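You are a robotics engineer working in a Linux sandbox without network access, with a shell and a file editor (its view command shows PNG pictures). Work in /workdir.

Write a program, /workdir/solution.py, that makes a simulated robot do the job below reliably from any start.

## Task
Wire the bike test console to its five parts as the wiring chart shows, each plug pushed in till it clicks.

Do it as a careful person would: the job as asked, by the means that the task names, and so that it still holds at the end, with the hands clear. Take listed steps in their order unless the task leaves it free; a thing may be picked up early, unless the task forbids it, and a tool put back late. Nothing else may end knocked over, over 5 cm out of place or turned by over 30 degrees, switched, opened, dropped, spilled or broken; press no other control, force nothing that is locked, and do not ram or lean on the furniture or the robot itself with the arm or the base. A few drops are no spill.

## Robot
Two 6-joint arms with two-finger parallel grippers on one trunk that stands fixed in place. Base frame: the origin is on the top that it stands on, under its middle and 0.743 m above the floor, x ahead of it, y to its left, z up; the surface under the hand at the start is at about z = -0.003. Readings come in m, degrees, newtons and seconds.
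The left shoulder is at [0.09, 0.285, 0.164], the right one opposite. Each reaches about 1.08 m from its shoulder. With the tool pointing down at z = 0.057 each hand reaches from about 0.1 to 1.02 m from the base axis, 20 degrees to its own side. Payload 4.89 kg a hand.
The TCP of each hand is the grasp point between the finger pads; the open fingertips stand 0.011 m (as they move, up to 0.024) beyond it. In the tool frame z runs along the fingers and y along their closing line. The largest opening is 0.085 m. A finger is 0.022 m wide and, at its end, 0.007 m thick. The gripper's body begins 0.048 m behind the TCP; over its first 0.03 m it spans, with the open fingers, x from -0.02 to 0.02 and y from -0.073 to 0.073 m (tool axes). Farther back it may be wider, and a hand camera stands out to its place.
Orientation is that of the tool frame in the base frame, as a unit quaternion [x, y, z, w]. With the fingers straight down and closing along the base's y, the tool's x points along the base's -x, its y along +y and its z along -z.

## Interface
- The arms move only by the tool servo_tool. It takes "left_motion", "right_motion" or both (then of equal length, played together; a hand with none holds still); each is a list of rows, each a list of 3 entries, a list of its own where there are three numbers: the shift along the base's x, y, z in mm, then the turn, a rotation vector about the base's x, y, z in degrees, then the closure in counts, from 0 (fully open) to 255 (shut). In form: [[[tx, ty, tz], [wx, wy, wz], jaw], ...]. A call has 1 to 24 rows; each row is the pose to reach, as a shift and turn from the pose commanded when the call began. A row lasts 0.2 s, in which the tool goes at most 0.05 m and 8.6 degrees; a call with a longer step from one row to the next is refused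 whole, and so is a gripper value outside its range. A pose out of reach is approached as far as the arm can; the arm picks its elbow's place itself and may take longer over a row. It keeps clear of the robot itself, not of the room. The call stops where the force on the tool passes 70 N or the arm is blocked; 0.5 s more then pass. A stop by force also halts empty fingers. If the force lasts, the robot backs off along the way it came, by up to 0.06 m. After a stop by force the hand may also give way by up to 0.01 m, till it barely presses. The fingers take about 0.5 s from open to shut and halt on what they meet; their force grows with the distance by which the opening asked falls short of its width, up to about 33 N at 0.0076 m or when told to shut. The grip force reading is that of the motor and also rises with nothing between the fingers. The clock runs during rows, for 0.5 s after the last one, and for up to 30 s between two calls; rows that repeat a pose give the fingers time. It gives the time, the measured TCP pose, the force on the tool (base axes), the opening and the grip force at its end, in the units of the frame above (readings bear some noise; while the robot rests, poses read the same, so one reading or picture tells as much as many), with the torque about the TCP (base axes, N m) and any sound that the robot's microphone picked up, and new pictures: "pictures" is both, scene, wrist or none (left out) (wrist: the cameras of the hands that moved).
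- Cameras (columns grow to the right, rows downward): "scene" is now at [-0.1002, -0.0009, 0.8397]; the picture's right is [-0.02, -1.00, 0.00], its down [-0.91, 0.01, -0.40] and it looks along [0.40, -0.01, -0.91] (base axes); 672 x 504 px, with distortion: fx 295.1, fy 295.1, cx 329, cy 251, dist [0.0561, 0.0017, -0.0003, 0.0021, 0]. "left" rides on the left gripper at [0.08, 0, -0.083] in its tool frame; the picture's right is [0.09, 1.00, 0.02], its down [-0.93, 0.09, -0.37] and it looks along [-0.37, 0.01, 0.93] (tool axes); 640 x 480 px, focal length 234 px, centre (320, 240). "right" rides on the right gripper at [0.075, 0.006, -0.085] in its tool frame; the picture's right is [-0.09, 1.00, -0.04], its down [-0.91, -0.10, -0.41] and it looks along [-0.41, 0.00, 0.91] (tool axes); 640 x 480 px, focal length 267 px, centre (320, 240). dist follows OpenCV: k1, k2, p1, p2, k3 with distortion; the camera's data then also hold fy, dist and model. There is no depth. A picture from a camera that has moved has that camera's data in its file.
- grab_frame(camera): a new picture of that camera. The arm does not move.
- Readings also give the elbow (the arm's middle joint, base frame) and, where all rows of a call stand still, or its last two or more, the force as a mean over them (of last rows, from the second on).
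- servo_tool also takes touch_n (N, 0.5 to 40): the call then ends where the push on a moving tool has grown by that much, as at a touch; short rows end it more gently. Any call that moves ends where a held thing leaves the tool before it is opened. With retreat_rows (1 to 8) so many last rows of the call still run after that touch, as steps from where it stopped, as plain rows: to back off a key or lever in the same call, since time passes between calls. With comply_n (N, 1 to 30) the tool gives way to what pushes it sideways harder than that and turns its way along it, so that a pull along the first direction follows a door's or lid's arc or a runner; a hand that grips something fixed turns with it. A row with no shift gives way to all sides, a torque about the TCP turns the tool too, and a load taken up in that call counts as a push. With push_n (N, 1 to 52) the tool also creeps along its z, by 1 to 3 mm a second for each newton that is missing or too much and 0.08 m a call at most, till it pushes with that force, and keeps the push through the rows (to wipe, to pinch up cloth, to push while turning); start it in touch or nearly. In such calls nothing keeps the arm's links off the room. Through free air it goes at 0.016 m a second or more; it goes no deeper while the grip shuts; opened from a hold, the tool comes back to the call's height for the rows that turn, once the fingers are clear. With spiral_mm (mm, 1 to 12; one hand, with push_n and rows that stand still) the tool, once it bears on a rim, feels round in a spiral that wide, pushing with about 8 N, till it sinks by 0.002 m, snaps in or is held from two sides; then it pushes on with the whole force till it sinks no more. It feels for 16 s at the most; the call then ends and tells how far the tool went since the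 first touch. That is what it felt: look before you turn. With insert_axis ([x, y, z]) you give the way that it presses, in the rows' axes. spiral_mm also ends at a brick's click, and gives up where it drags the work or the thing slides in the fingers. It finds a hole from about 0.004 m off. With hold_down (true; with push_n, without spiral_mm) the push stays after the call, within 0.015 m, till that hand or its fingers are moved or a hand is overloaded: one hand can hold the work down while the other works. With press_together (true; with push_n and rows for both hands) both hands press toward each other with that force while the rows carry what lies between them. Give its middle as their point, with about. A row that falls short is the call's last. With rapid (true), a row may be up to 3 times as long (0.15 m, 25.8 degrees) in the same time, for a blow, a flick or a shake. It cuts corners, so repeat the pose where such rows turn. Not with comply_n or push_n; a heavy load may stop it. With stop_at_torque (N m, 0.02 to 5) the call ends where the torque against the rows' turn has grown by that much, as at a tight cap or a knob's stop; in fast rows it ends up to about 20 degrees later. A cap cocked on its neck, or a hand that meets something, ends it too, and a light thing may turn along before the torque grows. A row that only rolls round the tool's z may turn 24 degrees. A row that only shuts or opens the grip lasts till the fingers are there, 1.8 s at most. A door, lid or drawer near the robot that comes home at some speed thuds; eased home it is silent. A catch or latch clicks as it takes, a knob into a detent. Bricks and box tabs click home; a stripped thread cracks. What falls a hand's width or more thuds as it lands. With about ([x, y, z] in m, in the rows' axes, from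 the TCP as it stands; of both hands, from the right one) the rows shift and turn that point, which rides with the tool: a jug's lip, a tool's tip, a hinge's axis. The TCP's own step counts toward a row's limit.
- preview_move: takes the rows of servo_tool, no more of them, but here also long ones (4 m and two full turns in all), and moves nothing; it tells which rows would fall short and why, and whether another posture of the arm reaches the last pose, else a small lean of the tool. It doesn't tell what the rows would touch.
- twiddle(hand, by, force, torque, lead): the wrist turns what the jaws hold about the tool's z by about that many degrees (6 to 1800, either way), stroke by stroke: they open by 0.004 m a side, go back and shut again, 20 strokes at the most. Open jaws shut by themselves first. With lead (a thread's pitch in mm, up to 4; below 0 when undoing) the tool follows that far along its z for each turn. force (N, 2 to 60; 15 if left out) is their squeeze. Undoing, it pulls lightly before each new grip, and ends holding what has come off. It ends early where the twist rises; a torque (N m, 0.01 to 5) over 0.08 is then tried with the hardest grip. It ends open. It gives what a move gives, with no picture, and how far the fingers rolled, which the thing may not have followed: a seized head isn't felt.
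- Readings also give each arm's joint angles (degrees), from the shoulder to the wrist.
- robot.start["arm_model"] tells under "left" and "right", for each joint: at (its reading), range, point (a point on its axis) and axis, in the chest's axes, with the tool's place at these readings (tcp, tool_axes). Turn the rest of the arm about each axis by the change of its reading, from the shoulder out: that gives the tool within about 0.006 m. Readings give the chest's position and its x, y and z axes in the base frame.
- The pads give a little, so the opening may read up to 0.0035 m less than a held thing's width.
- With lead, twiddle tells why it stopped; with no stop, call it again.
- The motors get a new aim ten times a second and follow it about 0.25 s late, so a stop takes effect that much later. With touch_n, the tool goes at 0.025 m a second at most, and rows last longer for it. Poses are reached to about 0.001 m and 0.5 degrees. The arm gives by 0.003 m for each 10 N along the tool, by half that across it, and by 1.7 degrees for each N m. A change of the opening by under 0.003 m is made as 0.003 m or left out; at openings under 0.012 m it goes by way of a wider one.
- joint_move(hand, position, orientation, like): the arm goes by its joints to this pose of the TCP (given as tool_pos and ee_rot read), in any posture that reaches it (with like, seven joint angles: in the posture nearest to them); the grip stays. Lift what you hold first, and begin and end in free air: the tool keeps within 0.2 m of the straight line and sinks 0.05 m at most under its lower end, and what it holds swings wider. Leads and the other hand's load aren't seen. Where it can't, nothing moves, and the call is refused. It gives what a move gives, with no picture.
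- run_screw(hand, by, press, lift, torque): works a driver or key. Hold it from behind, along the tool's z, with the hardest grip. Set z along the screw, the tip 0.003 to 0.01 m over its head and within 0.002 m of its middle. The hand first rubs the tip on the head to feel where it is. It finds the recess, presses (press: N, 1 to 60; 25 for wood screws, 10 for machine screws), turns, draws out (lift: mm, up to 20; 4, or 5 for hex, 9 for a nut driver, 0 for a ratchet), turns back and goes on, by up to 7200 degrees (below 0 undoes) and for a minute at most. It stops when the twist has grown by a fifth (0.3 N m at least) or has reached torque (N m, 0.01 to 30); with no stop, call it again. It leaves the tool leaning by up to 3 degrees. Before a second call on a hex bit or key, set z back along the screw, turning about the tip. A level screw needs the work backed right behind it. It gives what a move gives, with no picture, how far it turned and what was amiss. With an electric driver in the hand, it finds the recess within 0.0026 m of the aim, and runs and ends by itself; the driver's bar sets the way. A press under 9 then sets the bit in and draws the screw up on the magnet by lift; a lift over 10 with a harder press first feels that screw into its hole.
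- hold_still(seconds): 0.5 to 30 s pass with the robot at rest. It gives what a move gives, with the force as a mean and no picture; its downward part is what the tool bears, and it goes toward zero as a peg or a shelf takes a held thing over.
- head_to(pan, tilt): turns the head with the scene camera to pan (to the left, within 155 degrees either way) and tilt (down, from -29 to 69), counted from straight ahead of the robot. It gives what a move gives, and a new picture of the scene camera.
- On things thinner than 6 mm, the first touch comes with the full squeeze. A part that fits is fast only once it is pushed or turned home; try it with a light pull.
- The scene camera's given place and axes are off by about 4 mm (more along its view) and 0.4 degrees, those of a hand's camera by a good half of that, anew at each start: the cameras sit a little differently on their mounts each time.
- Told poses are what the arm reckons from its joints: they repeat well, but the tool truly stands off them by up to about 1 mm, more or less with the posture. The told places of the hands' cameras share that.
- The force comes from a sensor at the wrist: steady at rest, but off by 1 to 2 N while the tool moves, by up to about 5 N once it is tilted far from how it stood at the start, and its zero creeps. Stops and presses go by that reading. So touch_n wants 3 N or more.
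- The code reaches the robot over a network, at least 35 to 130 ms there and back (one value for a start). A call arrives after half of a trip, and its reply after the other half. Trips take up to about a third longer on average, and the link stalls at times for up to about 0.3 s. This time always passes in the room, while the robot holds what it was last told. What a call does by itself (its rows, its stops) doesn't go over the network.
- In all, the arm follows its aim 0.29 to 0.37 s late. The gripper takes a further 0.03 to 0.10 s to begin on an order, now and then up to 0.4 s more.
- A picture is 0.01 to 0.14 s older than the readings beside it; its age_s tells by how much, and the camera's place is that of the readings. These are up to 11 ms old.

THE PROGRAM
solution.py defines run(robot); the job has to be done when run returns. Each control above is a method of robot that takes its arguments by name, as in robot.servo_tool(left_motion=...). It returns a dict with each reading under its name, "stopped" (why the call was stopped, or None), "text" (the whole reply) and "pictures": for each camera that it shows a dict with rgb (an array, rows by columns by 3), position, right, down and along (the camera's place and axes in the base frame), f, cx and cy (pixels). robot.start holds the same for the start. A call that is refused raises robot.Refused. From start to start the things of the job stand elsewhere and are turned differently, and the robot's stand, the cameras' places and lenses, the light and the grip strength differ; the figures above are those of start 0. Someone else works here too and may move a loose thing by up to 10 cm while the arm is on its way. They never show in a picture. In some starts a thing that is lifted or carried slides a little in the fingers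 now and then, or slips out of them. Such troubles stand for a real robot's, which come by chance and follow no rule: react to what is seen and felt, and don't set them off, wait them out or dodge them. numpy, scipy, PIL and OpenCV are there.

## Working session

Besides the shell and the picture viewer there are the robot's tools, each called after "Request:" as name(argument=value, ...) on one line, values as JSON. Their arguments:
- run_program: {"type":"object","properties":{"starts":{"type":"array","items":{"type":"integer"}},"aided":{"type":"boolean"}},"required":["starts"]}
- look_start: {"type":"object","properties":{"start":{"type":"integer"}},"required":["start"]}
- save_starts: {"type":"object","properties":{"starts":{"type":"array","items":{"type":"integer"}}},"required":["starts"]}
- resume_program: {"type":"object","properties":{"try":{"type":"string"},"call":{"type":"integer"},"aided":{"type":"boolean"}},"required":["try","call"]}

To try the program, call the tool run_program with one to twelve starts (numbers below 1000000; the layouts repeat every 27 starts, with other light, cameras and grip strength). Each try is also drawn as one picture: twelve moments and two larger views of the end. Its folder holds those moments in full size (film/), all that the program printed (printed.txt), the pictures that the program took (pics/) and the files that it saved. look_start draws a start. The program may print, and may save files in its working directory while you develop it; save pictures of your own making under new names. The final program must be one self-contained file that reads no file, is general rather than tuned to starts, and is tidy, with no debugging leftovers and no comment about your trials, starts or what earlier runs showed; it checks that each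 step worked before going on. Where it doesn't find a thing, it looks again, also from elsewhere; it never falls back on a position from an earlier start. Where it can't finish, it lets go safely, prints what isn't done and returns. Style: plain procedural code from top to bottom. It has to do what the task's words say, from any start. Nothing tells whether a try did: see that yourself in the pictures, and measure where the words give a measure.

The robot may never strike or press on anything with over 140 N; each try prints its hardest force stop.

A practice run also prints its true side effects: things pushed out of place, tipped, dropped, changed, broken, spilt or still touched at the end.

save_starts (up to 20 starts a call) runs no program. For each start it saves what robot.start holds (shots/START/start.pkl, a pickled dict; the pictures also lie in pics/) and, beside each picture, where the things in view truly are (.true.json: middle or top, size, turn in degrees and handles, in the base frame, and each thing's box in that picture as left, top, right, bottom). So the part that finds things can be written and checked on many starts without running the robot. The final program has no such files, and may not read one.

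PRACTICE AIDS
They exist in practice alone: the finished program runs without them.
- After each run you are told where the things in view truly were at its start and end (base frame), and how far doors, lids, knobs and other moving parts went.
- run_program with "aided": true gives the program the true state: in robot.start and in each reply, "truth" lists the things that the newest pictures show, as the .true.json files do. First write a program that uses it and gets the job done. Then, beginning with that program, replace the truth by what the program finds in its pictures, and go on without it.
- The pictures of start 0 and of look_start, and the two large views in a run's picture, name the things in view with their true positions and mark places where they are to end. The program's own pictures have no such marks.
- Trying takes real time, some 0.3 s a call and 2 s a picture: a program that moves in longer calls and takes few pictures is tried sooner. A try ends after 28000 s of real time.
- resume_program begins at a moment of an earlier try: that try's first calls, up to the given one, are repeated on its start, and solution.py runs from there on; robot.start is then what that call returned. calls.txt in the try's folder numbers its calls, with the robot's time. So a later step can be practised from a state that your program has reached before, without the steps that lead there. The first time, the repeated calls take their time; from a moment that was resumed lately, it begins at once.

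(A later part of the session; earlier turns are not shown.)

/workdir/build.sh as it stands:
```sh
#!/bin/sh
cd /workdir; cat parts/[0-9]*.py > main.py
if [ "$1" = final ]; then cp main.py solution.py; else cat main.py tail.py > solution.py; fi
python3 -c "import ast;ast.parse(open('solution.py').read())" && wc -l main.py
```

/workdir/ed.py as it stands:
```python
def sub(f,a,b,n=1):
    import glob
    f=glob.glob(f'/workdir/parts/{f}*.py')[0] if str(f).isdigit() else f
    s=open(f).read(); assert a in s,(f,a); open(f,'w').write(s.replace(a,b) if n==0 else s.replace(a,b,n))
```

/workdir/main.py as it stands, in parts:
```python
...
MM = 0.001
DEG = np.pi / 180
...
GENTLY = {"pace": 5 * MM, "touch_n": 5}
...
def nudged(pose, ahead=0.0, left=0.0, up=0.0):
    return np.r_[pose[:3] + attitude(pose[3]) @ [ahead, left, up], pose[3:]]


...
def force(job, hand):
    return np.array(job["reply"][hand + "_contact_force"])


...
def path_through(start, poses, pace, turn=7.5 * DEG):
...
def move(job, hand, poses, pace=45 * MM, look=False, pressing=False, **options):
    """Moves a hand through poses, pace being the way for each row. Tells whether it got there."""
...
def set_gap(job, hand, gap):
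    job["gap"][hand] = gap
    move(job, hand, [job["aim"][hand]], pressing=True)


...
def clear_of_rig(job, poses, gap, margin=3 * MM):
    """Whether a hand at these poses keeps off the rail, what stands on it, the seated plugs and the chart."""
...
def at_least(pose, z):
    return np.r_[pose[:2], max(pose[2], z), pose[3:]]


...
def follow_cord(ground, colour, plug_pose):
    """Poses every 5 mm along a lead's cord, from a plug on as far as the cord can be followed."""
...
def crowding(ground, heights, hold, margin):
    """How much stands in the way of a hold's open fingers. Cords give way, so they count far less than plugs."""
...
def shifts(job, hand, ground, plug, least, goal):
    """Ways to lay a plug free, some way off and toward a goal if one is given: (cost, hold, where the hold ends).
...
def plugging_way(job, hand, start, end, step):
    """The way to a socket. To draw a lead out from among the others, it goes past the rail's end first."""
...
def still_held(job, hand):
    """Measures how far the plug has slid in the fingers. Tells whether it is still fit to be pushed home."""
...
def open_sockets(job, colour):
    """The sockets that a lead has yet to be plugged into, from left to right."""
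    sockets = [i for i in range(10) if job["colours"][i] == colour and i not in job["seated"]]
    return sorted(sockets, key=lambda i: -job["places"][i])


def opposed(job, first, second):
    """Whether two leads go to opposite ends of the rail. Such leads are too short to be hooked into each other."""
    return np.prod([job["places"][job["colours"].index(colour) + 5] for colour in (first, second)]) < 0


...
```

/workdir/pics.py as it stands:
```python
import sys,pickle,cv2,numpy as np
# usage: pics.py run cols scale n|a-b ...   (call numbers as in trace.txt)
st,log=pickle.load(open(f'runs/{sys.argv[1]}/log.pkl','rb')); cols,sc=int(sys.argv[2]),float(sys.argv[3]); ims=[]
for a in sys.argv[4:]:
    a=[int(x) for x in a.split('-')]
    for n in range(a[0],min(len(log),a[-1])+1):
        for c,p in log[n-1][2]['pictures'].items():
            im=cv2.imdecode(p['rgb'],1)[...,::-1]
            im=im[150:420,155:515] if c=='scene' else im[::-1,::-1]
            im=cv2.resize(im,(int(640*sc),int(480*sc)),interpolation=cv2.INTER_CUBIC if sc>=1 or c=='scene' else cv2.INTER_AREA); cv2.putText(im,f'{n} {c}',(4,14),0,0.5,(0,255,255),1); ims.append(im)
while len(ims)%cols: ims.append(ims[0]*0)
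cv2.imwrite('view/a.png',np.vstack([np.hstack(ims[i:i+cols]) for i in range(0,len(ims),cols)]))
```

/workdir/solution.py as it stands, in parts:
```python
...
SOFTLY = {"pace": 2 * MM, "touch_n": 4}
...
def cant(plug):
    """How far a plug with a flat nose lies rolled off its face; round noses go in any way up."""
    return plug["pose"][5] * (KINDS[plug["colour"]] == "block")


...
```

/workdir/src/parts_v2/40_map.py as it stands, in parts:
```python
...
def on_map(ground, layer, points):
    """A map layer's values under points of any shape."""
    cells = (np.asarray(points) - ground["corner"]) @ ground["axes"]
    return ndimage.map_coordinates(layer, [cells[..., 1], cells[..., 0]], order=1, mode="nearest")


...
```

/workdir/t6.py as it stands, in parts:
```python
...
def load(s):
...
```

View /workdir/view/a.png

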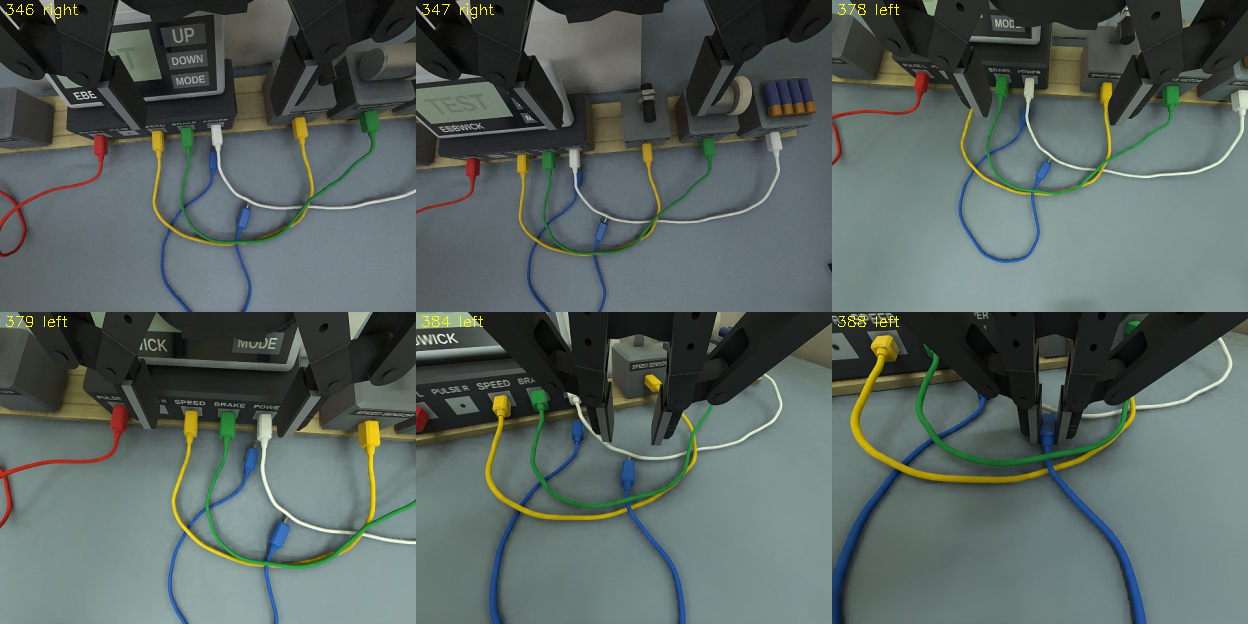

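```bash
cd /workdir && cat > t31.py <<'E'
import pickle,glob,numpy as np
np.set_printoptions(precision=1,suppress=True)
for d in sorted(glob.glob('runs/015*')):
    st,log=pickle.load(open(d+'/log.pkl','rb')); F=[]
    for n,kw,q in log:
        if n=='servo_tool' and kw.get('pictures')=='wrist':
            h='left' if 'left_motion' in kw else 'right'
            if q[h+'_finger_gap']>0.025: F.append(q[h+'_contact_force'])
    F=np.array(F); print(d[5:],np.abs(F).mean(0),np.abs(F).max(0))
st,log=pickle.load(open('runs/015_start36/log.pkl','rb'))
for i in list(range(386,407))+list(range(448,463)):
    n,kw,q=log[i]
    if n=='servo_tool': print(i+1,np.array(q['left_tool_pos'])*1000,q['left_contact_force'],round(q['left_finger_gap']*1000),bool(q['stopped']))
E
python3 t31.py
```

```text
015_start28 [0.9 0.4 0.4] [1.9 1.1 1. ]
015_start31 [0.7 0.6 1.1] [1.8 1.6 3. ]
015_start33 [0.5 0.4 0.6] [1.2 1.2 1.8]
015_start34 [0.6 0.4 0.6] [1.8 1.6 1.7]
015_start36 [0.6 0.3 0.4] [1.5 1.1 2.1]
015_start38 [0.6 0.6 0.6] [2.  2.1 1.7]
015_start39 [0.4 0.3 0.3] [1.2 1.  1.1]
015_start40 [0.4 0.4 0.2] [1.2 1.  0.9]
015_start57 [0.3 0.5 0.7] [1.  1.2 1.7]
015_start62 [0.8 0.7 0.7] [2.6 2.  2.1]
387 [297.8  -6.2  23.9] [-0.5, -0.1, 0.3] 13 False
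391 [309.9  46.8  84.8] [-0.5, -0.8, -0.6] 13 False
392 [315.1  65.2  84.8] [0.4, -2.8, -0.9] 13 True
394 [312.9  67.   86.1] [1.2, -5.2, -1.2] 13 True
395 [311.9  67.5  38. ] [0.7, -3.2, 0.4] 13 False
396 [312.9  67.3  26.7] [0.8, -4.8, 2.2] 13 False
397 [313.3  66.3  27.2] [0.9, -2.6, 0.9] 24 False
398 [312.9  66.5  87.1] [1.2, -4.1, -0.8] 24 True
399 [312.6  67.7  46.3] [0.2, -1.6, 0.2] 34 False
400 [309.5  69.   46.8] [1.3, -3.4, 0.0] 34 True
401 [312.7  67.3  46.6] [-0.4, -1.2, 0.1] 34 False
402 [312.7  70.5  47. ] [0.7, -3.7, -0.3] 34 True
403 [312.5  66.6  45.1] [-0.1, -1.3, 0.0] 34 False
404 [306.2  64.1  46. ] [1.9, -3.3, 0.3] 34 True
405 [312.   66.6  46.5] [0.2, -2.5, -0.4] 34 False
406 [327.3  54.7 142.4] [13.1, -10.9, -15.5] 29 True
407 [337.2  47.3 159.9] [0.0, -1.6, -3.1] 32 True
449 [329.5  78.   85.6] [1.4, -2.4, -1.0] 13 True
451 [328.5  78.7  85.9] [2.9, -3.5, -1.6] 13 True
452 [328.1  78.8  38.4] [2.5, -3.5, 1.0] 13 False
453 [329.7  78.3  27.7] [3.9, -4.3, 2.8] 13 False
454 [330.3  77.1  28.9] [1.0, -3.0, 1.0] 24 False
455 [328.7  78.   79.5] [1.7, -4.7, -0.7] 24 True
456 [327.8  79.4  46.4] [1.3, -4.8, 0.2] 34 False
457 [326.3  79.4  47.1] [2.0, -5.1, 0.4] 34 True
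458 [328.1  79.3  46.4] [0.6, -3.8, -0.2] 34 False
459 [328.2  80.4  46.4] [1.3, -3.1, -0.2] 34 True
460 [328.5  79.   46.4] [0.0, -2.4, 0.3] 34 False
461 [323.7  76.3  47. ] [2.6, -4.1, 0.0] 34 True
462 [328.   78.8  46.1] [1.3, -5.7, 0.2] 34 False
463 [341.2  65.3 135.3] [13.0, -12.5, -12.5] 33 True
```

```bash
cd /workdir && cat > e40.py <<'E'
from ed import sub
# let_go / carry / put_down
sub(60,'''    """Opens the fingers and lifts them off. Where a cord hangs on them, they go down again and strip it off."""
    set_gap(job, hand, gap)
    job["held"] = None
    low = job["aim"][hand]
    for back, left in ((0, 0), (0.03, 0), (0.03, 0.03), (0.03, -0.03)):
        way = [nudged(low, -back, left, 0.02), nudged(low, -back, left, 0.13)]
        if move(job, hand, way, **GENTLY) or not job["reply"]["stopped"]:
            return
        job["gap"][hand] = gap + 0.01
        move(job, hand, [nudged(low, up=0.02)], **GENTLY)
''','''    """Opens the fingers and lifts them off. Where a cord hangs on them, they give it slack, turn and try again."""
    set_gap(job, hand, gap)
    job["held"] = None
    lowest = job["aim"][hand][2] + 0.02
    for tug, slack, turn in ((5, 0, 0), (5, 0.05, 0), (7, 0.05, 50), (10, 0.05, -100), (18, 0.03, 50), (35, 0, 0)):
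        pull = force(job, hand) / (np.linalg.norm(force(job, hand)) + 0.1)
        eased = at_least(job["aim"][hand] + np.r_[slack * pull, turn * DEG, 0, 0], lowest)
        if slack and clear_of_rig(job, [eased], gap):
            move(job, hand, [eased], **GENTLY)
        if move(job, hand, [at_least(job["aim"][hand], 0.21)], pace=8 * MM, touch_n=tug) or not job["reply"]["stopped"]:
            return


def carry(job, hand, way, look=False):
    """Takes a held lead along a way. At a tug it goes back a little, so that the cords are slack again."""
    path = path_through(job["aim"][hand], way, GENTLY["pace"])
    if move(job, hand, way, look=look, **GENTLY):
        return True
    if job["reply"]["stopped"]:
        reached = np.linalg.norm((path - job["aim"][hand])[:, :3], axis=1).argmin()
        move(job, hand, path[reached::-1][:13], pace=6 * MM, touch_n=8)
    return False
''')
sub(60,'''                move(job, hand, way, **GENTLY)
                break''','''                carry(job, hand, way)
                break''')
sub(60,'''moved = moved and move(job, hand, way[:-1], **GENTLY)''','''moved = moved and carry(job, hand, way[:-1])''')
sub(60,'''    way = plugging_way(job, hand, job["aim"][hand], before, step)
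    if way and move(job, hand, way + [before], look=True, **GENTLY) and still_held(job, hand):
''','''    arrived = False
    for draw in (True, False) if step["draw"] else (False,):
        way = not arrived and plugging_way(job, hand, job["aim"][hand], before, dict(step, draw=draw))
        if way:
            arrived = carry(job, hand, way + [before], look=True)
    if arrived and still_held(job, hand):
''')
# pinned
sub(42,'''def look_from(''','''def pinned_at(job, ground, colour, trail):
    """How many steps along a cord a finished lead lies on it that would be dragged along with it, else 0."""
    line = trail[:16, None, :3] + np.linspace(0, 1, 5)[:, None] * np.diff(trail, axis=0, append=trail[-1:])[:16, None, :3]
    covers = [on_map(ground, cover, line).max(1) for other, cover in ground["cover"].items()
              if opposed(job, colour, other) and not open_sockets(job, other)]
    return max((step + 1 for cover in covers for step in np.flatnonzero(cover > 0.6)), default=0)


def look_from(''')
sub(42,'''                ground["plugs"].append(dict(plug, trail=follow_cord(ground, colour, plug["pose"])))''',
'''                trail = follow_cord(ground, colour, plug["pose"])
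                ground["plugs"].append(dict(plug, trail=trail, pinned=pinned_at(job, ground, colour, trail)))''')
sub(50,'''        hold["cost"] += 0.005 * crowding(ground, bare if hold["step"] else heights, hold, 1.5 * MM) ** 0.7
''','''        hold["cost"] += 0.005 * crowding(ground, bare if hold["step"] else heights, hold, 1.5 * MM) ** 0.7
        hold["cost"] += 0.25 * (plug["pinned"] > 0 and hold["step"] < plug["pinned"] + 3)
''')
sub(50,'''(steps >= min(len(trail), 16))''','''(steps >= min(len(trail), 16 + plug["pinned"]))''')
sub(50,'''abs(plug["pose"][4]) > 20 * DEG''','''abs(plug["pose"][4]) > 33 * DEG''')
sub(60,'''    options = shifts(job, hand, ground, plug, min(0.03 + 0.015 * tries, 0.08), goal)
''','''    least = 0.055 + 0.004 * plug["pinned"] if plug["pinned"] else min(0.03 + 0.015 * tries, 0.08)
    options = shifts(job, hand, ground, plug, least, goal)
''')
sub(70,'''    if hold and plan and tries % 3 != 2:''','''    if hold and plan and tries % 3 != 2 and (tries > 2 or not plug["pinned"]):''')
E
python3 e40.py; sed -n 137,240p runs/015_start36/trace.txt | grep -v "push" | cut -c1-150 | head -90; grep -n "def on_map" -A8 parts/40_map.py
```

```text
[532 t853] NEXT blue [-118, 98, -70] -> 1 left  0.0
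[533 t857]   look [('b', -121, 97, -63, 0.96)]
[534 t860]   no room [ 11.0 -21.3  -0.0]
[539 t864]     hover [ 10.6 -19.6  -0.0] [1.0, 0.99, 0.96] err [-0.3  0.2 -0.1] tilt 72
[542 t870]     take True lean 0 step 0 w/gap/tips [12.8 18.8  1.0] read 13.2
[544 t873]   !! servo_tool stopped in row 12 (left hand): the force on the tool changed by as much as was asked; the commanded pose now lies on the ro
[547 t884]   SHIFT True  to [-116, 67, -63]
[552 t888] NEXT blue [-112, 66, -77] -> 1 left  0.0
[553 t892]   look [('b', -114, 67, -69, 0.98)]
[554 t894]   no room [  9.6 -21.9   0.0]
[559 t898]     hover [  9.9 -20.8   0.0] [0.98, 0.99, 0.99] err [ 0.3  0.0 -0.0] tilt 70
[562 t904]     take True lean 0 step 0 w/gap/tips [12.8 18.8  1.0] read 12.7
[567 t918]   SHIFT True  to [-86, 60, -60]
[570 t921] NEXT blue [-82, 58, -70] -> 1 left  0.0
[571 t925]   look [('b', -86, 60, -63, 0.98)]
[572 t928]   no room [ 10.1 -24.8   0.0]
[577 t931]     hover [ 10.2 -22.3   0.0] [0.97, 0.99, 0.99] err [-0.3  0.1  0.1] tilt 69
[580 t938]     take True lean 0 step 0 w/gap/tips [12.8 18.8  1.0] read 13.2
[582 t941]   !! servo_tool stopped in row 11 (left hand): the force on the tool changed by as much as was asked; the commanded pose now lies on the ro
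[585 t952]   SHIFT True  to [-116, 46, -76]
[590 t955] NEXT blue [-112, 44, -85] -> 1 left  0.0
[591 t959]   look [('b', -115, 45, -79, 0.98)]
[592 t961]   no room [ 10.3 -24.8   0.0]
[597 t966]     hover [ 10.0 -22.8   0.0] [0.97, 1.0, 0.99] err [-0.3 -0.1 -0.1] tilt 68
[600 t972]     take True lean 0 step 0 w/gap/tips [12.8 18.8  1.0] read 12.7
[602 t975]   !! servo_tool stopped in row 11 (left hand): the force on the tool changed by as much as was asked; the commanded pose now lies on the ro
[605 t986]   SHIFT True  to [-87, 56, -66]
[610 t989] NEXT blue [-84, 54, -77] -> 1 left  0.0
[611 t993]   look [('b', -86, 55, -67, 0.99)]
[612 t996]   no room [ 10.2 -24.7   0.0]
[617 t999]     hover [ 10.4 -23.4   0.0] [0.97, 0.98, 1.0] err [ 0.5  0.3 -0.8] tilt 68
[620 t1006]     take True lean 0 step 0 w/gap/tips [12.8 18.8  1.0] read 12.7
[625 t1019]   SHIFT True  to [-129, 31, -85]
[627 t1027] seats left {6: 0.5}
[628 t1029]     hover [38.9 -0.0 -0.0] [0.99, 0.98] err [ 0.4 -0.3 -0.6] tilt 90
[631 t1036]     take True lean 15 step 0 w/gap/tips [12.8 21.9 26.7] read 12.7
[633 t1036]   !! servo_tool None ['heard: pop']
[641 t1070]     held True [ 0.7  0.2 -0.4] -> [ 1.1 -0.2  1.0] 0.55  err [ 0.5 -0.0 -0.2] tilt 90 
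[654 t1087]   PLUG True
[655 t1090] REDO blue
[658 t1098] seats left {0: 1.1, 2: 1.2, 3: 3.4, 4: 1.3}
[659 t1100]     hover [38.9 -0.0 -0.0] [0.99, 0.78] err [0.2 0.1 0.4] tilt 91
[662 t1106]     take True lean 8 step 0 w/gap/tips [15.6 24.9 26.6] read 15.6
[680 t1134] seats left {5: 0.7, 6: 0.3}
[682 t1141] seats right {7: -0.2, 8: 0.1, 9: 0.9}
[687 t1144] NEXT blue [-124, 94, -77] -> 1 left  0.0
[688 t1148]   look [('b', -126, 94, -67, 0.95)]
[689 t1150]   no room [ 11.9 -20.6  -0.0]
[694 t1154]     hover [ 11.5 -20.5  -0.0] [0.99, 0.99, 0.97] err [0.2 0.8 0.6] tilt 72
[697 t1160]     take True lean 0 step 0 w/gap/tips [12.8 18.8  3.7] read 13.2
[699 t1163]   !! servo_tool stopped in row 13 (left hand): the force on the tool changed by as much as was asked; the commanded pose now lies on the r
[702 t1174]   SHIFT True  to [-105, 114, -51]
[707 t1177] NEXT blue [-94, 104, -62] -> 1 left  0.0
[708 t1182]   look [('b', -97, 106, -54, 0.99)]
[709 t1184]   no room [  9.2 -21.8   0.0]
[714 t1188]     hover [  9.3 -19.8   0.0] [0.98, 0.99, 0.99] err [ 0.2 -0.3 -0.5] tilt 71
[717 t1194]     take True lean 0 step 0 w/gap/tips [12.8 18.8  1.0] read 12.7
[722 t1208]   SHIFT True  to [-122, 86, -66]
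[727 t1212] NEXT blue [-118, 84, -85] -> 1 left  0.0
[728 t1216]   look [('b', -120, 86, -72, 0.98)]
[729 t1218]   no room [  9.0 -22.4   0.0]
[734 t1222]     hover [  9.4 -20.7   0.0] [0.99, 0.99, 0.98] err [ 0.2  0.4 -0.5] tilt 70
[737 t1228]     take True lean 0 step 0 w/gap/tips [12.8 18.8  1.0] read 12.7
[742 t1242]   SHIFT True  to [-152, 48, -86]
[747 t1246] NEXT blue [-150, 52, -100] -> 1 left  0.0
[748 t1250]   look [('b', -151, 54, -91, 0.98)]
[749 t1253]   no room [ 10.5 -23.3  -0.0]
[754 t1257]     hover [ 10.8 -23.5   0.0] [0.64, 0.92, 0.42] err [-0.2 -0.2 -0.4] tilt 68
[757 t1264]     take True lean 0 step 0 w/gap/tips [12.8 18.8  1.0] read 12.7
[759 t1267]   !! servo_tool stopped in row 12 (left hand): the force on the tool changed by as much as was asked; the commanded pose now lies on the r
[762 t1278]   SHIFT True  to [-166, 28, -95]
[767 t1282] NEXT blue [-162, 28, -100] -> 1 left  0.0
[768 t1286]   look [('b', -166, 27, -97, 0.98)]
[769 t1288]   no room [ 10.4 -24.2  -0.0]
[774 t1293]     hover [ 10.7 -24.1   0.0] [0.63, 0.9, 0.48] err [-0.4 -0.1 -0.6] tilt 68
[777 t1299]     take True lean 0 step 0 w/gap/tips [12.8 18.8  1.0] read 12.7
[779 t1302]   !! servo_tool stopped in row 11 (left hand): the force on the tool changed by as much as was asked; the commanded pose now lies on the r
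[782 t1313]   SHIFT True  to [-196, 22, -108]
[784 t1321] seats left {6: 0.2}
[785 t1324]     hover [39.0 -0.0 -0.0] [0.99, 0.98] err [ 0.5  0.7 -0.4] tilt 90
[788 t1331]     take True lean 15 step 0 w/gap/tips [12.8 21.9 26.7] read 12.7
[790 t1331]   !! servo_tool None ['heard: pop']
[798 t1364]     held True [ 0.5  0.1 -0.6] -> [ 0.9 -0.1 -0.6] 0.47  err [ 0.1 -0.1 -0.6] tilt 90 
[811 t1382]   PLUG True
[812 t1385] REDO blue
[813 t1389] seats left {0: 0.7, 2: 1.4, 3: 0.5, 4: 1.5}
[815 t1396] seats left {5: 0.9, 6: 0.2}
[817 t1403] seats right {7: 0.1, 8: 0.3, 9: 1.1}
[822 t1406] NEXT blue [-170, 96, -85] -> 1 left  0.0
[823 t1409]   look [('b', -173, 96, -85, 0.99)]
47:def on_map(ground, layer, points):
48-    """A map layer's values under points of any shape."""
49-    cells = (np.asarray(points) - ground["corner"]) @ ground["axes"]
50-    return ndimage.map_coordinates(layer, [cells[..., 1], cells[..., 0]], order=1, mode="nearest")
51-
52-
53-def plug_spots(ground, colour, scale):
54-    """The places on a map that look like a plug of a colour, best first, as (score, pose)."""
55-    cover, step = ground["cover"][colour], ground["step"]
```

```bash
cd /workdir && cat > e41.py <<'E'
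from ed import sub
sub(50,'''    if (behind > -18 * MM and abs(left) < 0.44) or abs(plug["pose"][4]) > 33 * DEG or abs(cant(plug)) > 35 * DEG:
''','''    level = -35 * DEG < plug["pose"][4] < 20 * DEG and abs(cant(plug)) < 35 * DEG
    if (behind > -18 * MM and abs(left) < 0.44) or not level:
''')
sub(60,'''    """Lowers the open fingers round a hold and shuts them, unless their tips stop higher over its underside."""
''','''    """Lowers the open fingers round a hold and shuts them, unless their tips stop higher over its underside.

    Round a cord they feel for the table first."""
''')
sub(60,'''    if not move(job, hand, [grip], **SOFTLY) or force(job, hand)[2] - unloaded > 4:
''','''    unhindered = move(job, hand, [nudged(grip, up=-3 * MM * bool(hold["step"]))], **SOFTLY)
    if hold["step"] or not unhindered or force(job, hand)[2] - unloaded > 4:
''')
sub(60,'''[nudged(grip, up=short + MM)]''','''[nudged(grip, up=short + 0.8 * MM)]''')
E
python3 e41.py && ./build.sh && python3 -c "import ast;ast.parse(open('solution.py').read())" && python3 pics.py 015_start36 3 0.65 656-659 813
```

```text
1455 main.py
```

View /workdir/view/a.png

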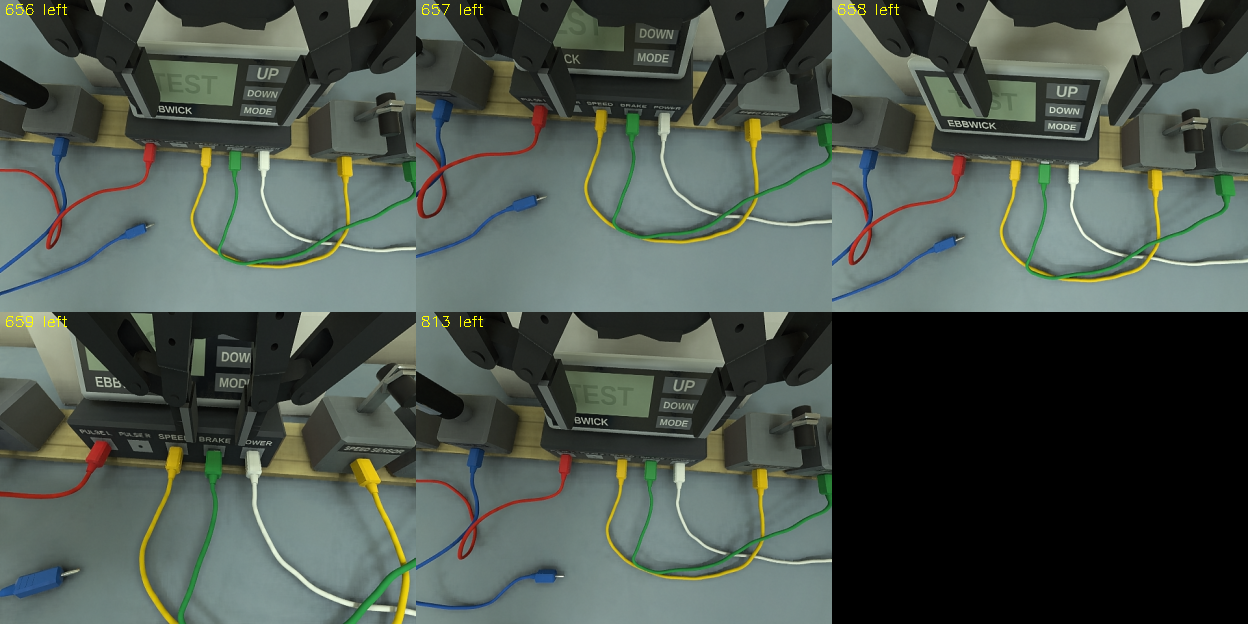

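Request:
run_program(starts=[36,34,39,40,57,2,63,33,66,67], aided=true)

```text
start 36: the program ran to its end; ended at 728 s after 416 calls; force stops 0; side effects: none; picture: runs/017_start36/film.png
truly, at the start (base frame, m): red lead middle [0.269, 0.442, 0.0]; red plug middle [0.348, 0.438, 0.003], turned -110.0 degrees; red plug middle [0.378, 0.361, 0.004], turned -161.0 degrees; blue lead middle [0.255, 0.081, -0.001]; blue plug middle [0.402, 0.001, 0.003], turned -112.0 degrees; blue plug middle [0.282, 0.034, 0.003], turned -116.0 degrees; yellow lead middle [0.222, -0.112, 0.0]; yellow plug middle [0.314, -0.184, 0.003], turned -138.0 degrees; yellow plug middle [0.277, -0.216, 0.003], turned -142.0 degrees; green lead middle [0.315, 0.255, -0.001]; green plug middle [0.438, 0.17, 0.003], turned -124.0 degrees; green plug middle [0.359, 0.198, 0.003], turned -119.0 degrees; white lead middle [0.246, -0.097, 0.0]; white plug middle [0.36, -0.103, 0.003], turned -105.0 degrees; white plug middle [0.348, -0.149, 0.003], turned -104.0 degrees; wiring chart middle [0.649, 0.032, 0.19], turned -102.0 degrees
truly, at the end (base frame, m): red lead middle [0.43, 0.231, 0.026]; red plug middle [0.464, 0.145, 0.036], turned -102.0 degrees; red plug middle [0.519, 0.389, 0.037], turned -102.0 degrees; blue lead middle [0.363, 0.211, 0.011]; blue plug middle [0.492, 0.273, 0.036], turned -103.0 degrees; blue plug middle [0.455, 0.106, 0.037], turned -103.0 degrees; yellow lead middle [0.318, 0.003, 0.013]; yellow plug middle [0.445, 0.068, 0.036], turned -103.0 degrees; yellow plug middle [0.404, -0.117, 0.036], turned -103.0 degrees; green lead middle [0.311, -0.057, 0.013]; green plug middle [0.437, 0.029, 0.037], turned -102.0 degrees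; green plug middle [0.384, -0.205, 0.037], turned -104.0 degrees; white lead middle [0.305, -0.134, 0.011]; white plug middle [0.426, -0.01, 0.036], turned -102.0 degrees; white plug middle [0.361, -0.297, 0.037], turned -104.0 degrees
All ten plugs clicked and are seen in their sockets.

start 34: the program ran to its end; ended at 1564 s after 1320 calls; force stops 1, the hardest at 88 N; side effects: none; picture: runs/017_start34/film.png
truly, at the start (base frame, m): red lead middle [0.272, 0.401, -0.002]; red plug middle [0.408, 0.382, 0.002], turned -114.0 degrees; red plug middle [0.341, 0.362, 0.002], turned -66.0 degrees; blue lead middle [0.269, 0.066, -0.002]; blue plug middle [0.395, 0.057, 0.002], turned -83.0 degrees; blue plug middle [0.352, -0.014, 0.002], turned -98.0 degrees; yellow lead middle [0.216, -0.274, -0.002]; yellow plug middle [0.337, -0.229, 0.002], turned -76.0 degrees; yellow plug middle [0.332, -0.334, 0.002], turned -110.0 degrees; green lead middle [0.276, 0.237, -0.002]; green plug middle [0.38, 0.285, 0.002], turned -76.0 degrees; green plug middle [0.409, 0.198, 0.002], turned -99.0 degrees; white lead middle [0.15, -0.089, -0.002]; white plug middle [0.259, -0.017, 0.002], turned -78.0 degrees; white plug middle [0.26, -0.123, 0.002], turned -50.0 degrees; wiring chart middle [0.644, -0.047, 0.198], turned -106.0 degrees
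truly, at the end (base frame, m): red lead middle [0.398, 0.294, 0.011]; red plug middle [0.526, 0.382, 0.036], turned -103.0 degrees; red plug middle [0.468, 0.143, 0.036], turned -104.0 degrees; blue lead middle [0.453, 0.239, 0.019]; blue plug middle [0.498, 0.265, 0.036], turned -104.0 degrees; blue plug middle [0.458, 0.103, 0.036], turned -3.0 degrees; yellow lead middle [0.322, 0.011, 0.01]; yellow plug middle [0.448, 0.061, 0.036], turned -104.0 degrees; yellow plug middle [0.403, -0.123, 0.036], turned -104.0 degrees; green lead middle [0.311, -0.096, 0.012]; green plug middle [0.437, 0.02, 0.036], turned -103.0 degrees; green plug middle [0.381, -0.21, 0.036], turned -104.0 degrees; white lead middle [0.302, -0.133, 0.011]; white plug middle [0.426, -0.02, 0.036], turned -103.0 degrees; white plug middle [0.357, -0.302, 0.036], turned -105.0 degrees
All ten plugs clicked and are seen in their sockets.

start 39: the program ran to its end; ended at 821 s after 467 calls; force stops 0; side effects: none; picture: runs/017_start39/film.png
truly, at the start (base frame, m): red lead middle [0.226, 0.342, -0.004]; red plug middle [0.37, 0.333, 0.0], turned -98.0 degrees; red plug middle [0.277, 0.355, 0.0], turned -57.0 degrees; blue lead middle [0.239, 0.056, -0.004]; blue plug middle [0.354, 0.111, 0.0], turned -70.0 degrees; blue plug middle [0.357, -0.016, 0.0], turned -116.0 degrees; yellow lead middle [0.225, -0.219, -0.003]; yellow plug middle [0.337, -0.268, 0.0], turned -129.0 degrees; yellow plug middle [0.287, -0.314, 0.0], turned -121.0 degrees; green lead middle [0.3, 0.251, -0.004]; green plug middle [0.423, 0.25, 0.0], turned -129.0 degrees; green plug middle [0.393, 0.213, 0.0], turned -129.0 degrees; white lead middle [0.254, -0.146, -0.001];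 white plug middle [0.348, -0.097, 0.0], turned -53.0 degrees; white plug middle [0.365, -0.123, 0.0], turned -71.0 degrees; wiring chart middle [0.646, -0.043, 0.202], turned -101.0 degrees
truly, at the end (base frame, m): red lead middle [0.392, 0.213, 0.027]; red plug middle [0.459, 0.092, 0.033], turned -101.0 degrees; red plug middle [0.504, 0.339, 0.033], turned -100.0 degrees; blue lead middle [0.362, 0.134, 0.017]; blue plug middle [0.482, 0.221, 0.033], turned -101.0 degrees; blue plug middle [0.451, 0.053, 0.033], turned -100.0 degrees; yellow lead middle [0.318, -0.059, 0.011]; yellow plug middle [0.444, 0.014, 0.033], turned -100.0 degrees; yellow plug middle [0.409, -0.172, 0.033], turned -101.0 degrees; green lead middle [0.309, -0.141, 0.011]; green plug middle [0.436, -0.025, 0.033], turned -100.0 degrees; green plug middle [0.392, -0.261, 0.033], turned -101.0 degrees; white lead middle [0.313, -0.194, 0.008]; white plug middle [0.428, -0.064, 0.033], turned -100.0 degrees; white plug middle [0.373, -0.354, 0.033], turned -101.0 degrees
All ten plugs clicked and are seen in their sockets.

start 40: the program ran to its end; ended at 901 s after 492 calls; force stops 0; side effects: none; picture: runs/017_start40/film.png
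truly, at the start (base frame, m): red lead middle [0.108, 0.259, -0.006]; red plug middle [0.229, 0.222, -0.002], turned -126.0 degrees; red plug middle [0.199, 0.227, -0.002], turned -110.0 degrees; blue lead middle [0.286, -0.157, -0.006]; blue plug middle [0.372, -0.118, -0.002], turned -50.0 degrees; blue plug middle [0.432, -0.187, -0.002], turned -77.0 degrees; yellow lead middle [0.329, -0.365, -0.006]; yellow plug middle [0.411, -0.269, -0.002], turned -62.0 degrees; yellow plug middle [0.459, -0.371, -0.002], turned -80.0 degrees; green lead middle [0.204, 0.124, -0.006]; green plug middle [0.289, 0.178, -0.002], turned -87.0 degrees; green plug middle [0.337, 0.13, -0.002], turned -95.0 degrees; white lead middle [0.241, -0.319, -0.005]; white plug middle [0.283, -0.252, -0.002], turned -43.0 degrees; white plug middle [0.356, -0.233, -0.002], turned -52.0 degrees; wiring chart middle [0.618, 0.004, 0.186], turned -76.0 degrees
truly, at the end (base frame, m): red lead middle [0.266, 0.119, 0.011]; red plug middle [0.334, 0.273, 0.031], turned -76.0 degrees; red plug middle [0.395, 0.032, 0.031], turned -77.0 degrees; blue lead middle [0.272, 0.084, 0.009]; blue plug middle [0.363, 0.157, 0.031], turned -76.0 degrees; blue plug middle [0.405, -0.008, 0.031], turned -76.0 degrees; yellow lead middle [0.331, -0.165, 0.008]; yellow plug middle [0.415, -0.047, 0.031], turned -76.0 degrees; yellow plug middle [0.46, -0.231, 0.031], turned -77.0 degrees; green lead middle [0.352, -0.233, 0.008]; green plug middle [0.424, -0.086, 0.031], turned -76.0 degrees; green plug middle [0.482, -0.319, 0.031], turned -76.0 degrees; white lead middle [0.38, -0.289, 0.005]; white plug middle [0.432, -0.126, 0.031], turned -76.0 degrees; white plug middle [0.503, -0.411, 0.031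], turned -78.0 degrees
All ten plugs clicked and are seen in their sockets.

start 57: the program ran to its end; ended at 806 s after 479 calls; force stops 0; side effects: none; picture: runs/017_start57/film.png
truly, at the start (base frame, m): red lead middle [0.259, 0.356, 0.0]; red plug middle [0.348, 0.459, 0.005], turned -42.0 degrees; red plug middle [0.367, 0.384, 0.005], turned -65.0 degrees; blue lead middle [0.249, -0.022, 0.0]; blue plug middle [0.319, 0.075, 0.005], turned -43.0 degrees; blue plug middle [0.369, 0.017, 0.005], turned -68.0 degrees; yellow lead middle [0.298, -0.21, 0.0]; yellow plug middle [0.444, -0.2, 0.005], turned -67.0 degrees; yellow plug middle [0.381, -0.229, 0.005], turned -94.0 degrees; green lead middle [0.218, 0.136, 0.0]; green plug middle [0.288, 0.16, 0.005], turned -96.0 degrees; green plug middle [0.367, 0.146, 0.005], turned -90.0 degrees; white lead middle [0.28, -0.151, 0.003]; white plug middle [0.392, -0.105, 0.005], turned -74.0 degrees; white plug middle [0.385, -0.138, 0.005], turned -56.0 degrees; wiring chart middle [0.659, 0.081, 0.203], turned -85.0 degrees
truly, at the end (base frame, m): red lead middle [0.336, 0.254, 0.033]; red plug middle [0.441, 0.144, 0.039], turned -85.0 degrees; red plug middle [0.417, 0.389, 0.039], turned -84.0 degrees; blue lead middle [0.324, 0.184, 0.015]; blue plug middle [0.428, 0.27, 0.039], turned -84.0 degrees; blue plug middle [0.445, 0.102, 0.039], turned -85.0 degrees; yellow lead middle [0.346, -0.052, 0.015]; yellow plug middle [0.449, 0.06, 0.039], turned -84.0 degrees; yellow plug middle [0.466, -0.129, 0.039], turned -85.0 degrees; green lead middle [0.358, -0.108, 0.015]; green plug middle [0.452, 0.019, 0.039], turned -83.0 degrees; green plug middle [0.475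, -0.218, 0.039], turned -85.0 degrees; white lead middle [0.372, -0.175, 0.02]; white plug middle [0.454, -0.023, 0.039], turned -84.0 degrees; white plug middle [0.482, -0.313, 0.039], turned -85.0 degrees
All ten plugs clicked and are seen in their sockets.

start 2: the program ran to its end; ended at 923 s after 466 calls; force stops 0; side effects: none; picture: runs/017_start2/film.png
truly, at the start (base frame, m): red lead middle [0.329, 0.453, 0.0]; red plug middle [0.448, 0.392, 0.004], turned -118.0 degrees; red plug middle [0.389, 0.368, 0.004], turned -145.0 degrees; blue lead middle [0.307, 0.04, 0.0]; blue plug middle [0.443, 0.017, 0.004], turned -113.0 degrees; blue plug middle [0.395, -0.007, 0.004], turned -126.0 degrees; yellow lead middle [0.251, -0.252, 0.0]; yellow plug middle [0.361, -0.206, 0.004], turned -65.0 degrees; yellow plug middle [0.371, -0.281, 0.004], turned -110.0 degrees; green lead middle [0.282, 0.253, 0.0]; green plug middle [0.416, 0.201, 0.004], turned -138.0 degrees; green plug middle [0.33, 0.163, 0.004], turned -123.0 degrees; white lead middle [0.248, -0.079, 0.0]; white plug middle [0.392, -0.078, 0.004], turned -97.0 degrees; white plug middle [0.321, -0.115, 0.004], turned -87.0 degrees; wiring chart middle [0.692, 0.085, 0.196], turned -93.0 degrees
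truly, at the end (base frame, m): red lead middle [0.396, 0.204, 0.022]; red plug middle [0.491, 0.357, 0.038], turned -93.0 degrees; red plug middle [0.474, 0.112, 0.038], turned -94.0 degrees; blue lead middle [0.359, 0.161, 0.014]; blue plug middle [0.483, 0.238, 0.038], turned -94.0 degrees; blue plug middle [0.471, 0.07, 0.038], turned -94.0 degrees; yellow lead middle [0.351, -0.066, 0.015]; yellow plug middle [0.468, 0.028, 0.038], turned -94.0 degrees; yellow plug middle [0.455, -0.161, 0.038], turned -94.0 degrees; green lead middle [0.35, -0.133, 0.013]; green plug middle [0.465, -0.014, 0.038], turned -93.0 degrees; green plug middle [0.448, -0.251, 0.038], turned -94.0 degrees; white lead middle [0.359, -0.194, 0.012]; white plug middle [0.46, -0.056, 0.038], turned -93.0 degrees; white plug middle [0.44, -0.346, 0.038], turned -94.0 degrees
All ten plugs clicked and are seen in their sockets.

start 63: the program ran to its end; ended at 867 s after 498 calls; force stops 0; side effects: none; picture: runs/017_start63/film.png
truly, at the start (base frame, m): red lead middle [0.268, 0.442, 0.0]; red plug middle [0.348, 0.438, 0.003], turned -110.0 degrees; red plug middle [0.378, 0.362, 0.004], turned -161.0 degrees; blue lead middle [0.255, 0.081, -0.001]; blue plug middle [0.402, 0.001, 0.003], turned -112.0 degrees; blue plug middle [0.282, 0.034, 0.003], turned -116.0 degrees; yellow lead middle [0.222, -0.112, 0.0]; yellow plug middle [0.314, -0.184, 0.004], turned -138.0 degrees; yellow plug middle [0.278, -0.216, 0.003], turned -142.0 degrees; green lead middle [0.315, 0.255, -0.001]; green plug middle [0.438, 0.17, 0.003], turned -124.0 degrees; green plug middle [0.359, 0.198, 0.003], turned -119.0 degrees; white lead middle [0.246, -0.097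, 0.0]; white plug middle [0.36, -0.103, 0.003], turned -105.0 degrees; white plug middle [0.348, -0.149, 0.003], turned -104.0 degrees; wiring chart middle [0.649, 0.032, 0.19], turned -102.0 degrees
truly, at the end (base frame, m): red lead middle [0.437, 0.23, 0.034]; red plug middle [0.464, 0.145, 0.036], turned -102.0 degrees; red plug middle [0.519, 0.39, 0.037], turned -102.0 degrees; blue lead middle [0.362, 0.205, 0.012]; blue plug middle [0.492, 0.273, 0.036], turned -103.0 degrees; blue plug middle [0.455, 0.107, 0.037], turned -103.0 degrees; yellow lead middle [0.319, 0.001, 0.013]; yellow plug middle [0.446, 0.068, 0.036], turned -102.0 degrees; yellow plug middle [0.404, -0.117, 0.036], turned -103.0 degrees; green lead middle [0.317, -0.041, 0.014]; green plug middle [0.437, 0.029, 0.036], turned -103.0 degrees; green plug middle [0.384, -0.205, 0.036], turned -104.0 degrees; white lead middle [0.307, -0.134, 0.011]; white plug middle [0.427, -0.01, 0.037], turned -102.0 degrees; white plug middle [0.361, -0.297, 0.037], turned -103.0 degrees
All ten plugs clicked and are seen in their sockets.

start 33: the program ran to its end; ended at 1183 s after 635 calls; force stops 0; side effects: none; picture: runs/017_start33/film.png
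truly, at the start (base frame, m): red lead middle [0.297, 0.371, -0.001]; red plug middle [0.267, 0.497, 0.003], turned -7.0 degrees; red plug middle [0.4, 0.467, 0.003], turned -10.0 degrees; blue lead middle [0.251, 0.063, 0.0]; blue plug middle [0.307, 0.128, 0.003], turned -60.0 degrees; blue plug middle [0.412, 0.071, 0.003], turned -92.0 degrees; yellow lead middle [0.303, -0.156, 0.002]; yellow plug middle [0.426, -0.129, 0.003], turned -108.0 degrees; yellow plug middle [0.386, -0.287, 0.003], turned -114.0 degrees; green lead middle [0.289, 0.236, -0.001]; green plug middle [0.415, 0.215, 0.003], turned -105.0 degrees; green plug middle [0.374, 0.159, 0.003], turned -122.0 degrees; white lead middle [0.27, -0.029, 0.0]; white plug middle [0.384, -0.004, 0.003], turned -89.0 degrees; white plug middle [0.38, -0.048, 0.003], turned -89.0 degrees; wiring chart middle [0.66, 0.09, 0.208], turned -87.0 degrees
truly, at the end (base frame, m): red lead middle [0.333, 0.298, 0.013]; red plug middle [0.428, 0.437, 0.037], turned -87.0 degrees; red plug middle [0.441, 0.19, 0.037], turned -87.0 degrees; blue lead middle [0.333, 0.264, 0.014]; blue plug middle [0.434, 0.318, 0.037], turned -87.0 degrees; blue plug middle [0.443, 0.149, 0.037], turned -87.0 degrees; yellow lead middle [0.395, -0.025, 0.024]; yellow plug middle [0.445, 0.108, 0.037], turned -87.0 degrees; yellow plug middle [0.454, -0.082, 0.037], turned -87.0 degrees; green lead middle [0.347, -0.057, 0.012]; green plug middle [0.446, 0.067, 0.037], turned -86.0 degrees; green plug middle [0.458, -0.172, 0.037], turned -88.0 degrees; white lead middle [0.395, -0.106, 0.015]; white plug middle [0.447, 0.026, 0.037], turned -87.0 degrees; white plug middle [0.461, -0.267, 0.037], turned -88.0 degrees
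All ten plugs clicked and are seen in their sockets.

start 66: the program ran to its end; ended at 760 s after 451 calls; force stops 0; side effects: none; picture: runs/017_start66/film.png
truly, at the start (base frame, m): red lead middle [0.226, 0.342, -0.004]; red plug middle [0.37, 0.333, 0.0], turned -98.0 degrees; red plug middle [0.277, 0.355, 0.0], turned -57.0 degrees; blue lead middle [0.239, 0.056, -0.004]; blue plug middle [0.354, 0.111, 0.0], turned -70.0 degrees; blue plug middle [0.357, -0.016, 0.0], turned -116.0 degrees; yellow lead middle [0.225, -0.219, -0.003]; yellow plug middle [0.337, -0.268, 0.0], turned -129.0 degrees; yellow plug middle [0.287, -0.314, 0.0], turned -121.0 degrees; green lead middle [0.3, 0.251, -0.004]; green plug middle [0.423, 0.25, 0.0], turned -129.0 degrees; green plug middle [0.393, 0.213, 0.0], turned -129.0 degrees; white lead middle [0.254, -0.146, -0.001]; white plug middle [0.348, -0.097, 0.0], turned -53.0 degrees; white plug middle [0.365, -0.123, 0.0], turned -71.0 degrees; wiring chart middle [0.646, -0.043, 0.202], turned -101.0 degrees
truly, at the end (base frame, m): red lead middle [0.399, 0.242, 0.026]; red plug middle [0.459, 0.092, 0.033], turned -101.0 degrees; red plug middle [0.504, 0.339, 0.033], turned -100.0 degrees; blue lead middle [0.358, 0.158, 0.01]; blue plug middle [0.482, 0.221, 0.033], turned -100.0 degrees; blue plug middle [0.451, 0.053, 0.033], turned -101.0 degrees; yellow lead middle [0.319, -0.059, 0.01]; yellow plug middle [0.444, 0.014, 0.033], turned -100.0 degrees; yellow plug middle [0.409, -0.173, 0.033], turned -101.0 degrees; green lead middle [0.308, -0.139, 0.011]; green plug middle [0.436, -0.025, 0.033], turned -100.0 degrees; green plug middle [0.392, -0.261, 0.033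], turned -101.0 degrees; white lead middle [0.313, -0.192, 0.008]; white plug middle [0.428, -0.064, 0.033], turned -100.0 degrees; white plug middle [0.373, -0.354, 0.033], turned -100.0 degrees
All ten plugs clicked and are seen in their sockets.

start 67: the program ran to its end; ended at 1628 s after 1042 calls; force stops 2, the hardest at 108 N; side effects: none; picture: runs/017_start67/film.png
truly, at the start (base frame, m): red lead middle [0.108, 0.259, -0.006]; red plug middle [0.229, 0.222, -0.002], turned -126.0 degrees; red plug middle [0.199, 0.227, -0.002], turned -110.0 degrees; blue lead middle [0.286, -0.157, -0.006]; blue plug middle [0.372, -0.118, -0.002], turned -50.0 degrees; blue plug middle [0.432, -0.187, -0.002], turned -77.0 degrees; yellow lead middle [0.329, -0.365, -0.006]; yellow plug middle [0.411, -0.269, -0.002], turned -62.0 degrees; yellow plug middle [0.459, -0.371, -0.002], turned -80.0 degrees; green lead middle [0.204, 0.124, -0.006]; green plug middle [0.289, 0.178, -0.002], turned -87.0 degrees; green plug middle [0.337, 0.13, -0.002], turned -95.0 degrees; white lead middle [0.241, -0.319, -0.005]; white plug middle [0.283, -0.252, -0.002], turned -43.0 degrees; white plug middle [0.356, -0.233, -0.002], turned -52.0 degrees; wiring chart middle [0.618, 0.004, 0.186], turned -76.0 degrees
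truly, at the end (base frame, m): red lead middle [0.289, 0.141, 0.028]; red plug middle [0.395, 0.032, 0.031], turned 104.0 degrees; red plug middle [0.334, 0.273, 0.031], turned -75.0 degrees; blue lead middle [0.292, 0.013, 0.007]; blue plug middle [0.363, 0.157, 0.031], turned -76.0 degrees; blue plug middle [0.405, -0.008, 0.031], turned -76.0 degrees; yellow lead middle [0.332, -0.167, 0.006]; yellow plug middle [0.415, -0.047, 0.031], turned -76.0 degrees; yellow plug middle [0.46, -0.231, 0.031], turned -77.0 degrees; green lead middle [0.347, -0.222, 0.008]; green plug middle [0.424, -0.086, 0.032], turned -76.0 degrees; green plug middle [0.482, -0.319, 0.032], turned -76.0 degrees; white lead middle [0.38, -0.29, 0.006]; white plug middle [0.432, -0.126, 0.031], turned -75.0 degrees; white plug middle [0.503, -0.411, 0.031], turned -78.0 degrees
All ten plugs clicked and are seen in their sockets.
```

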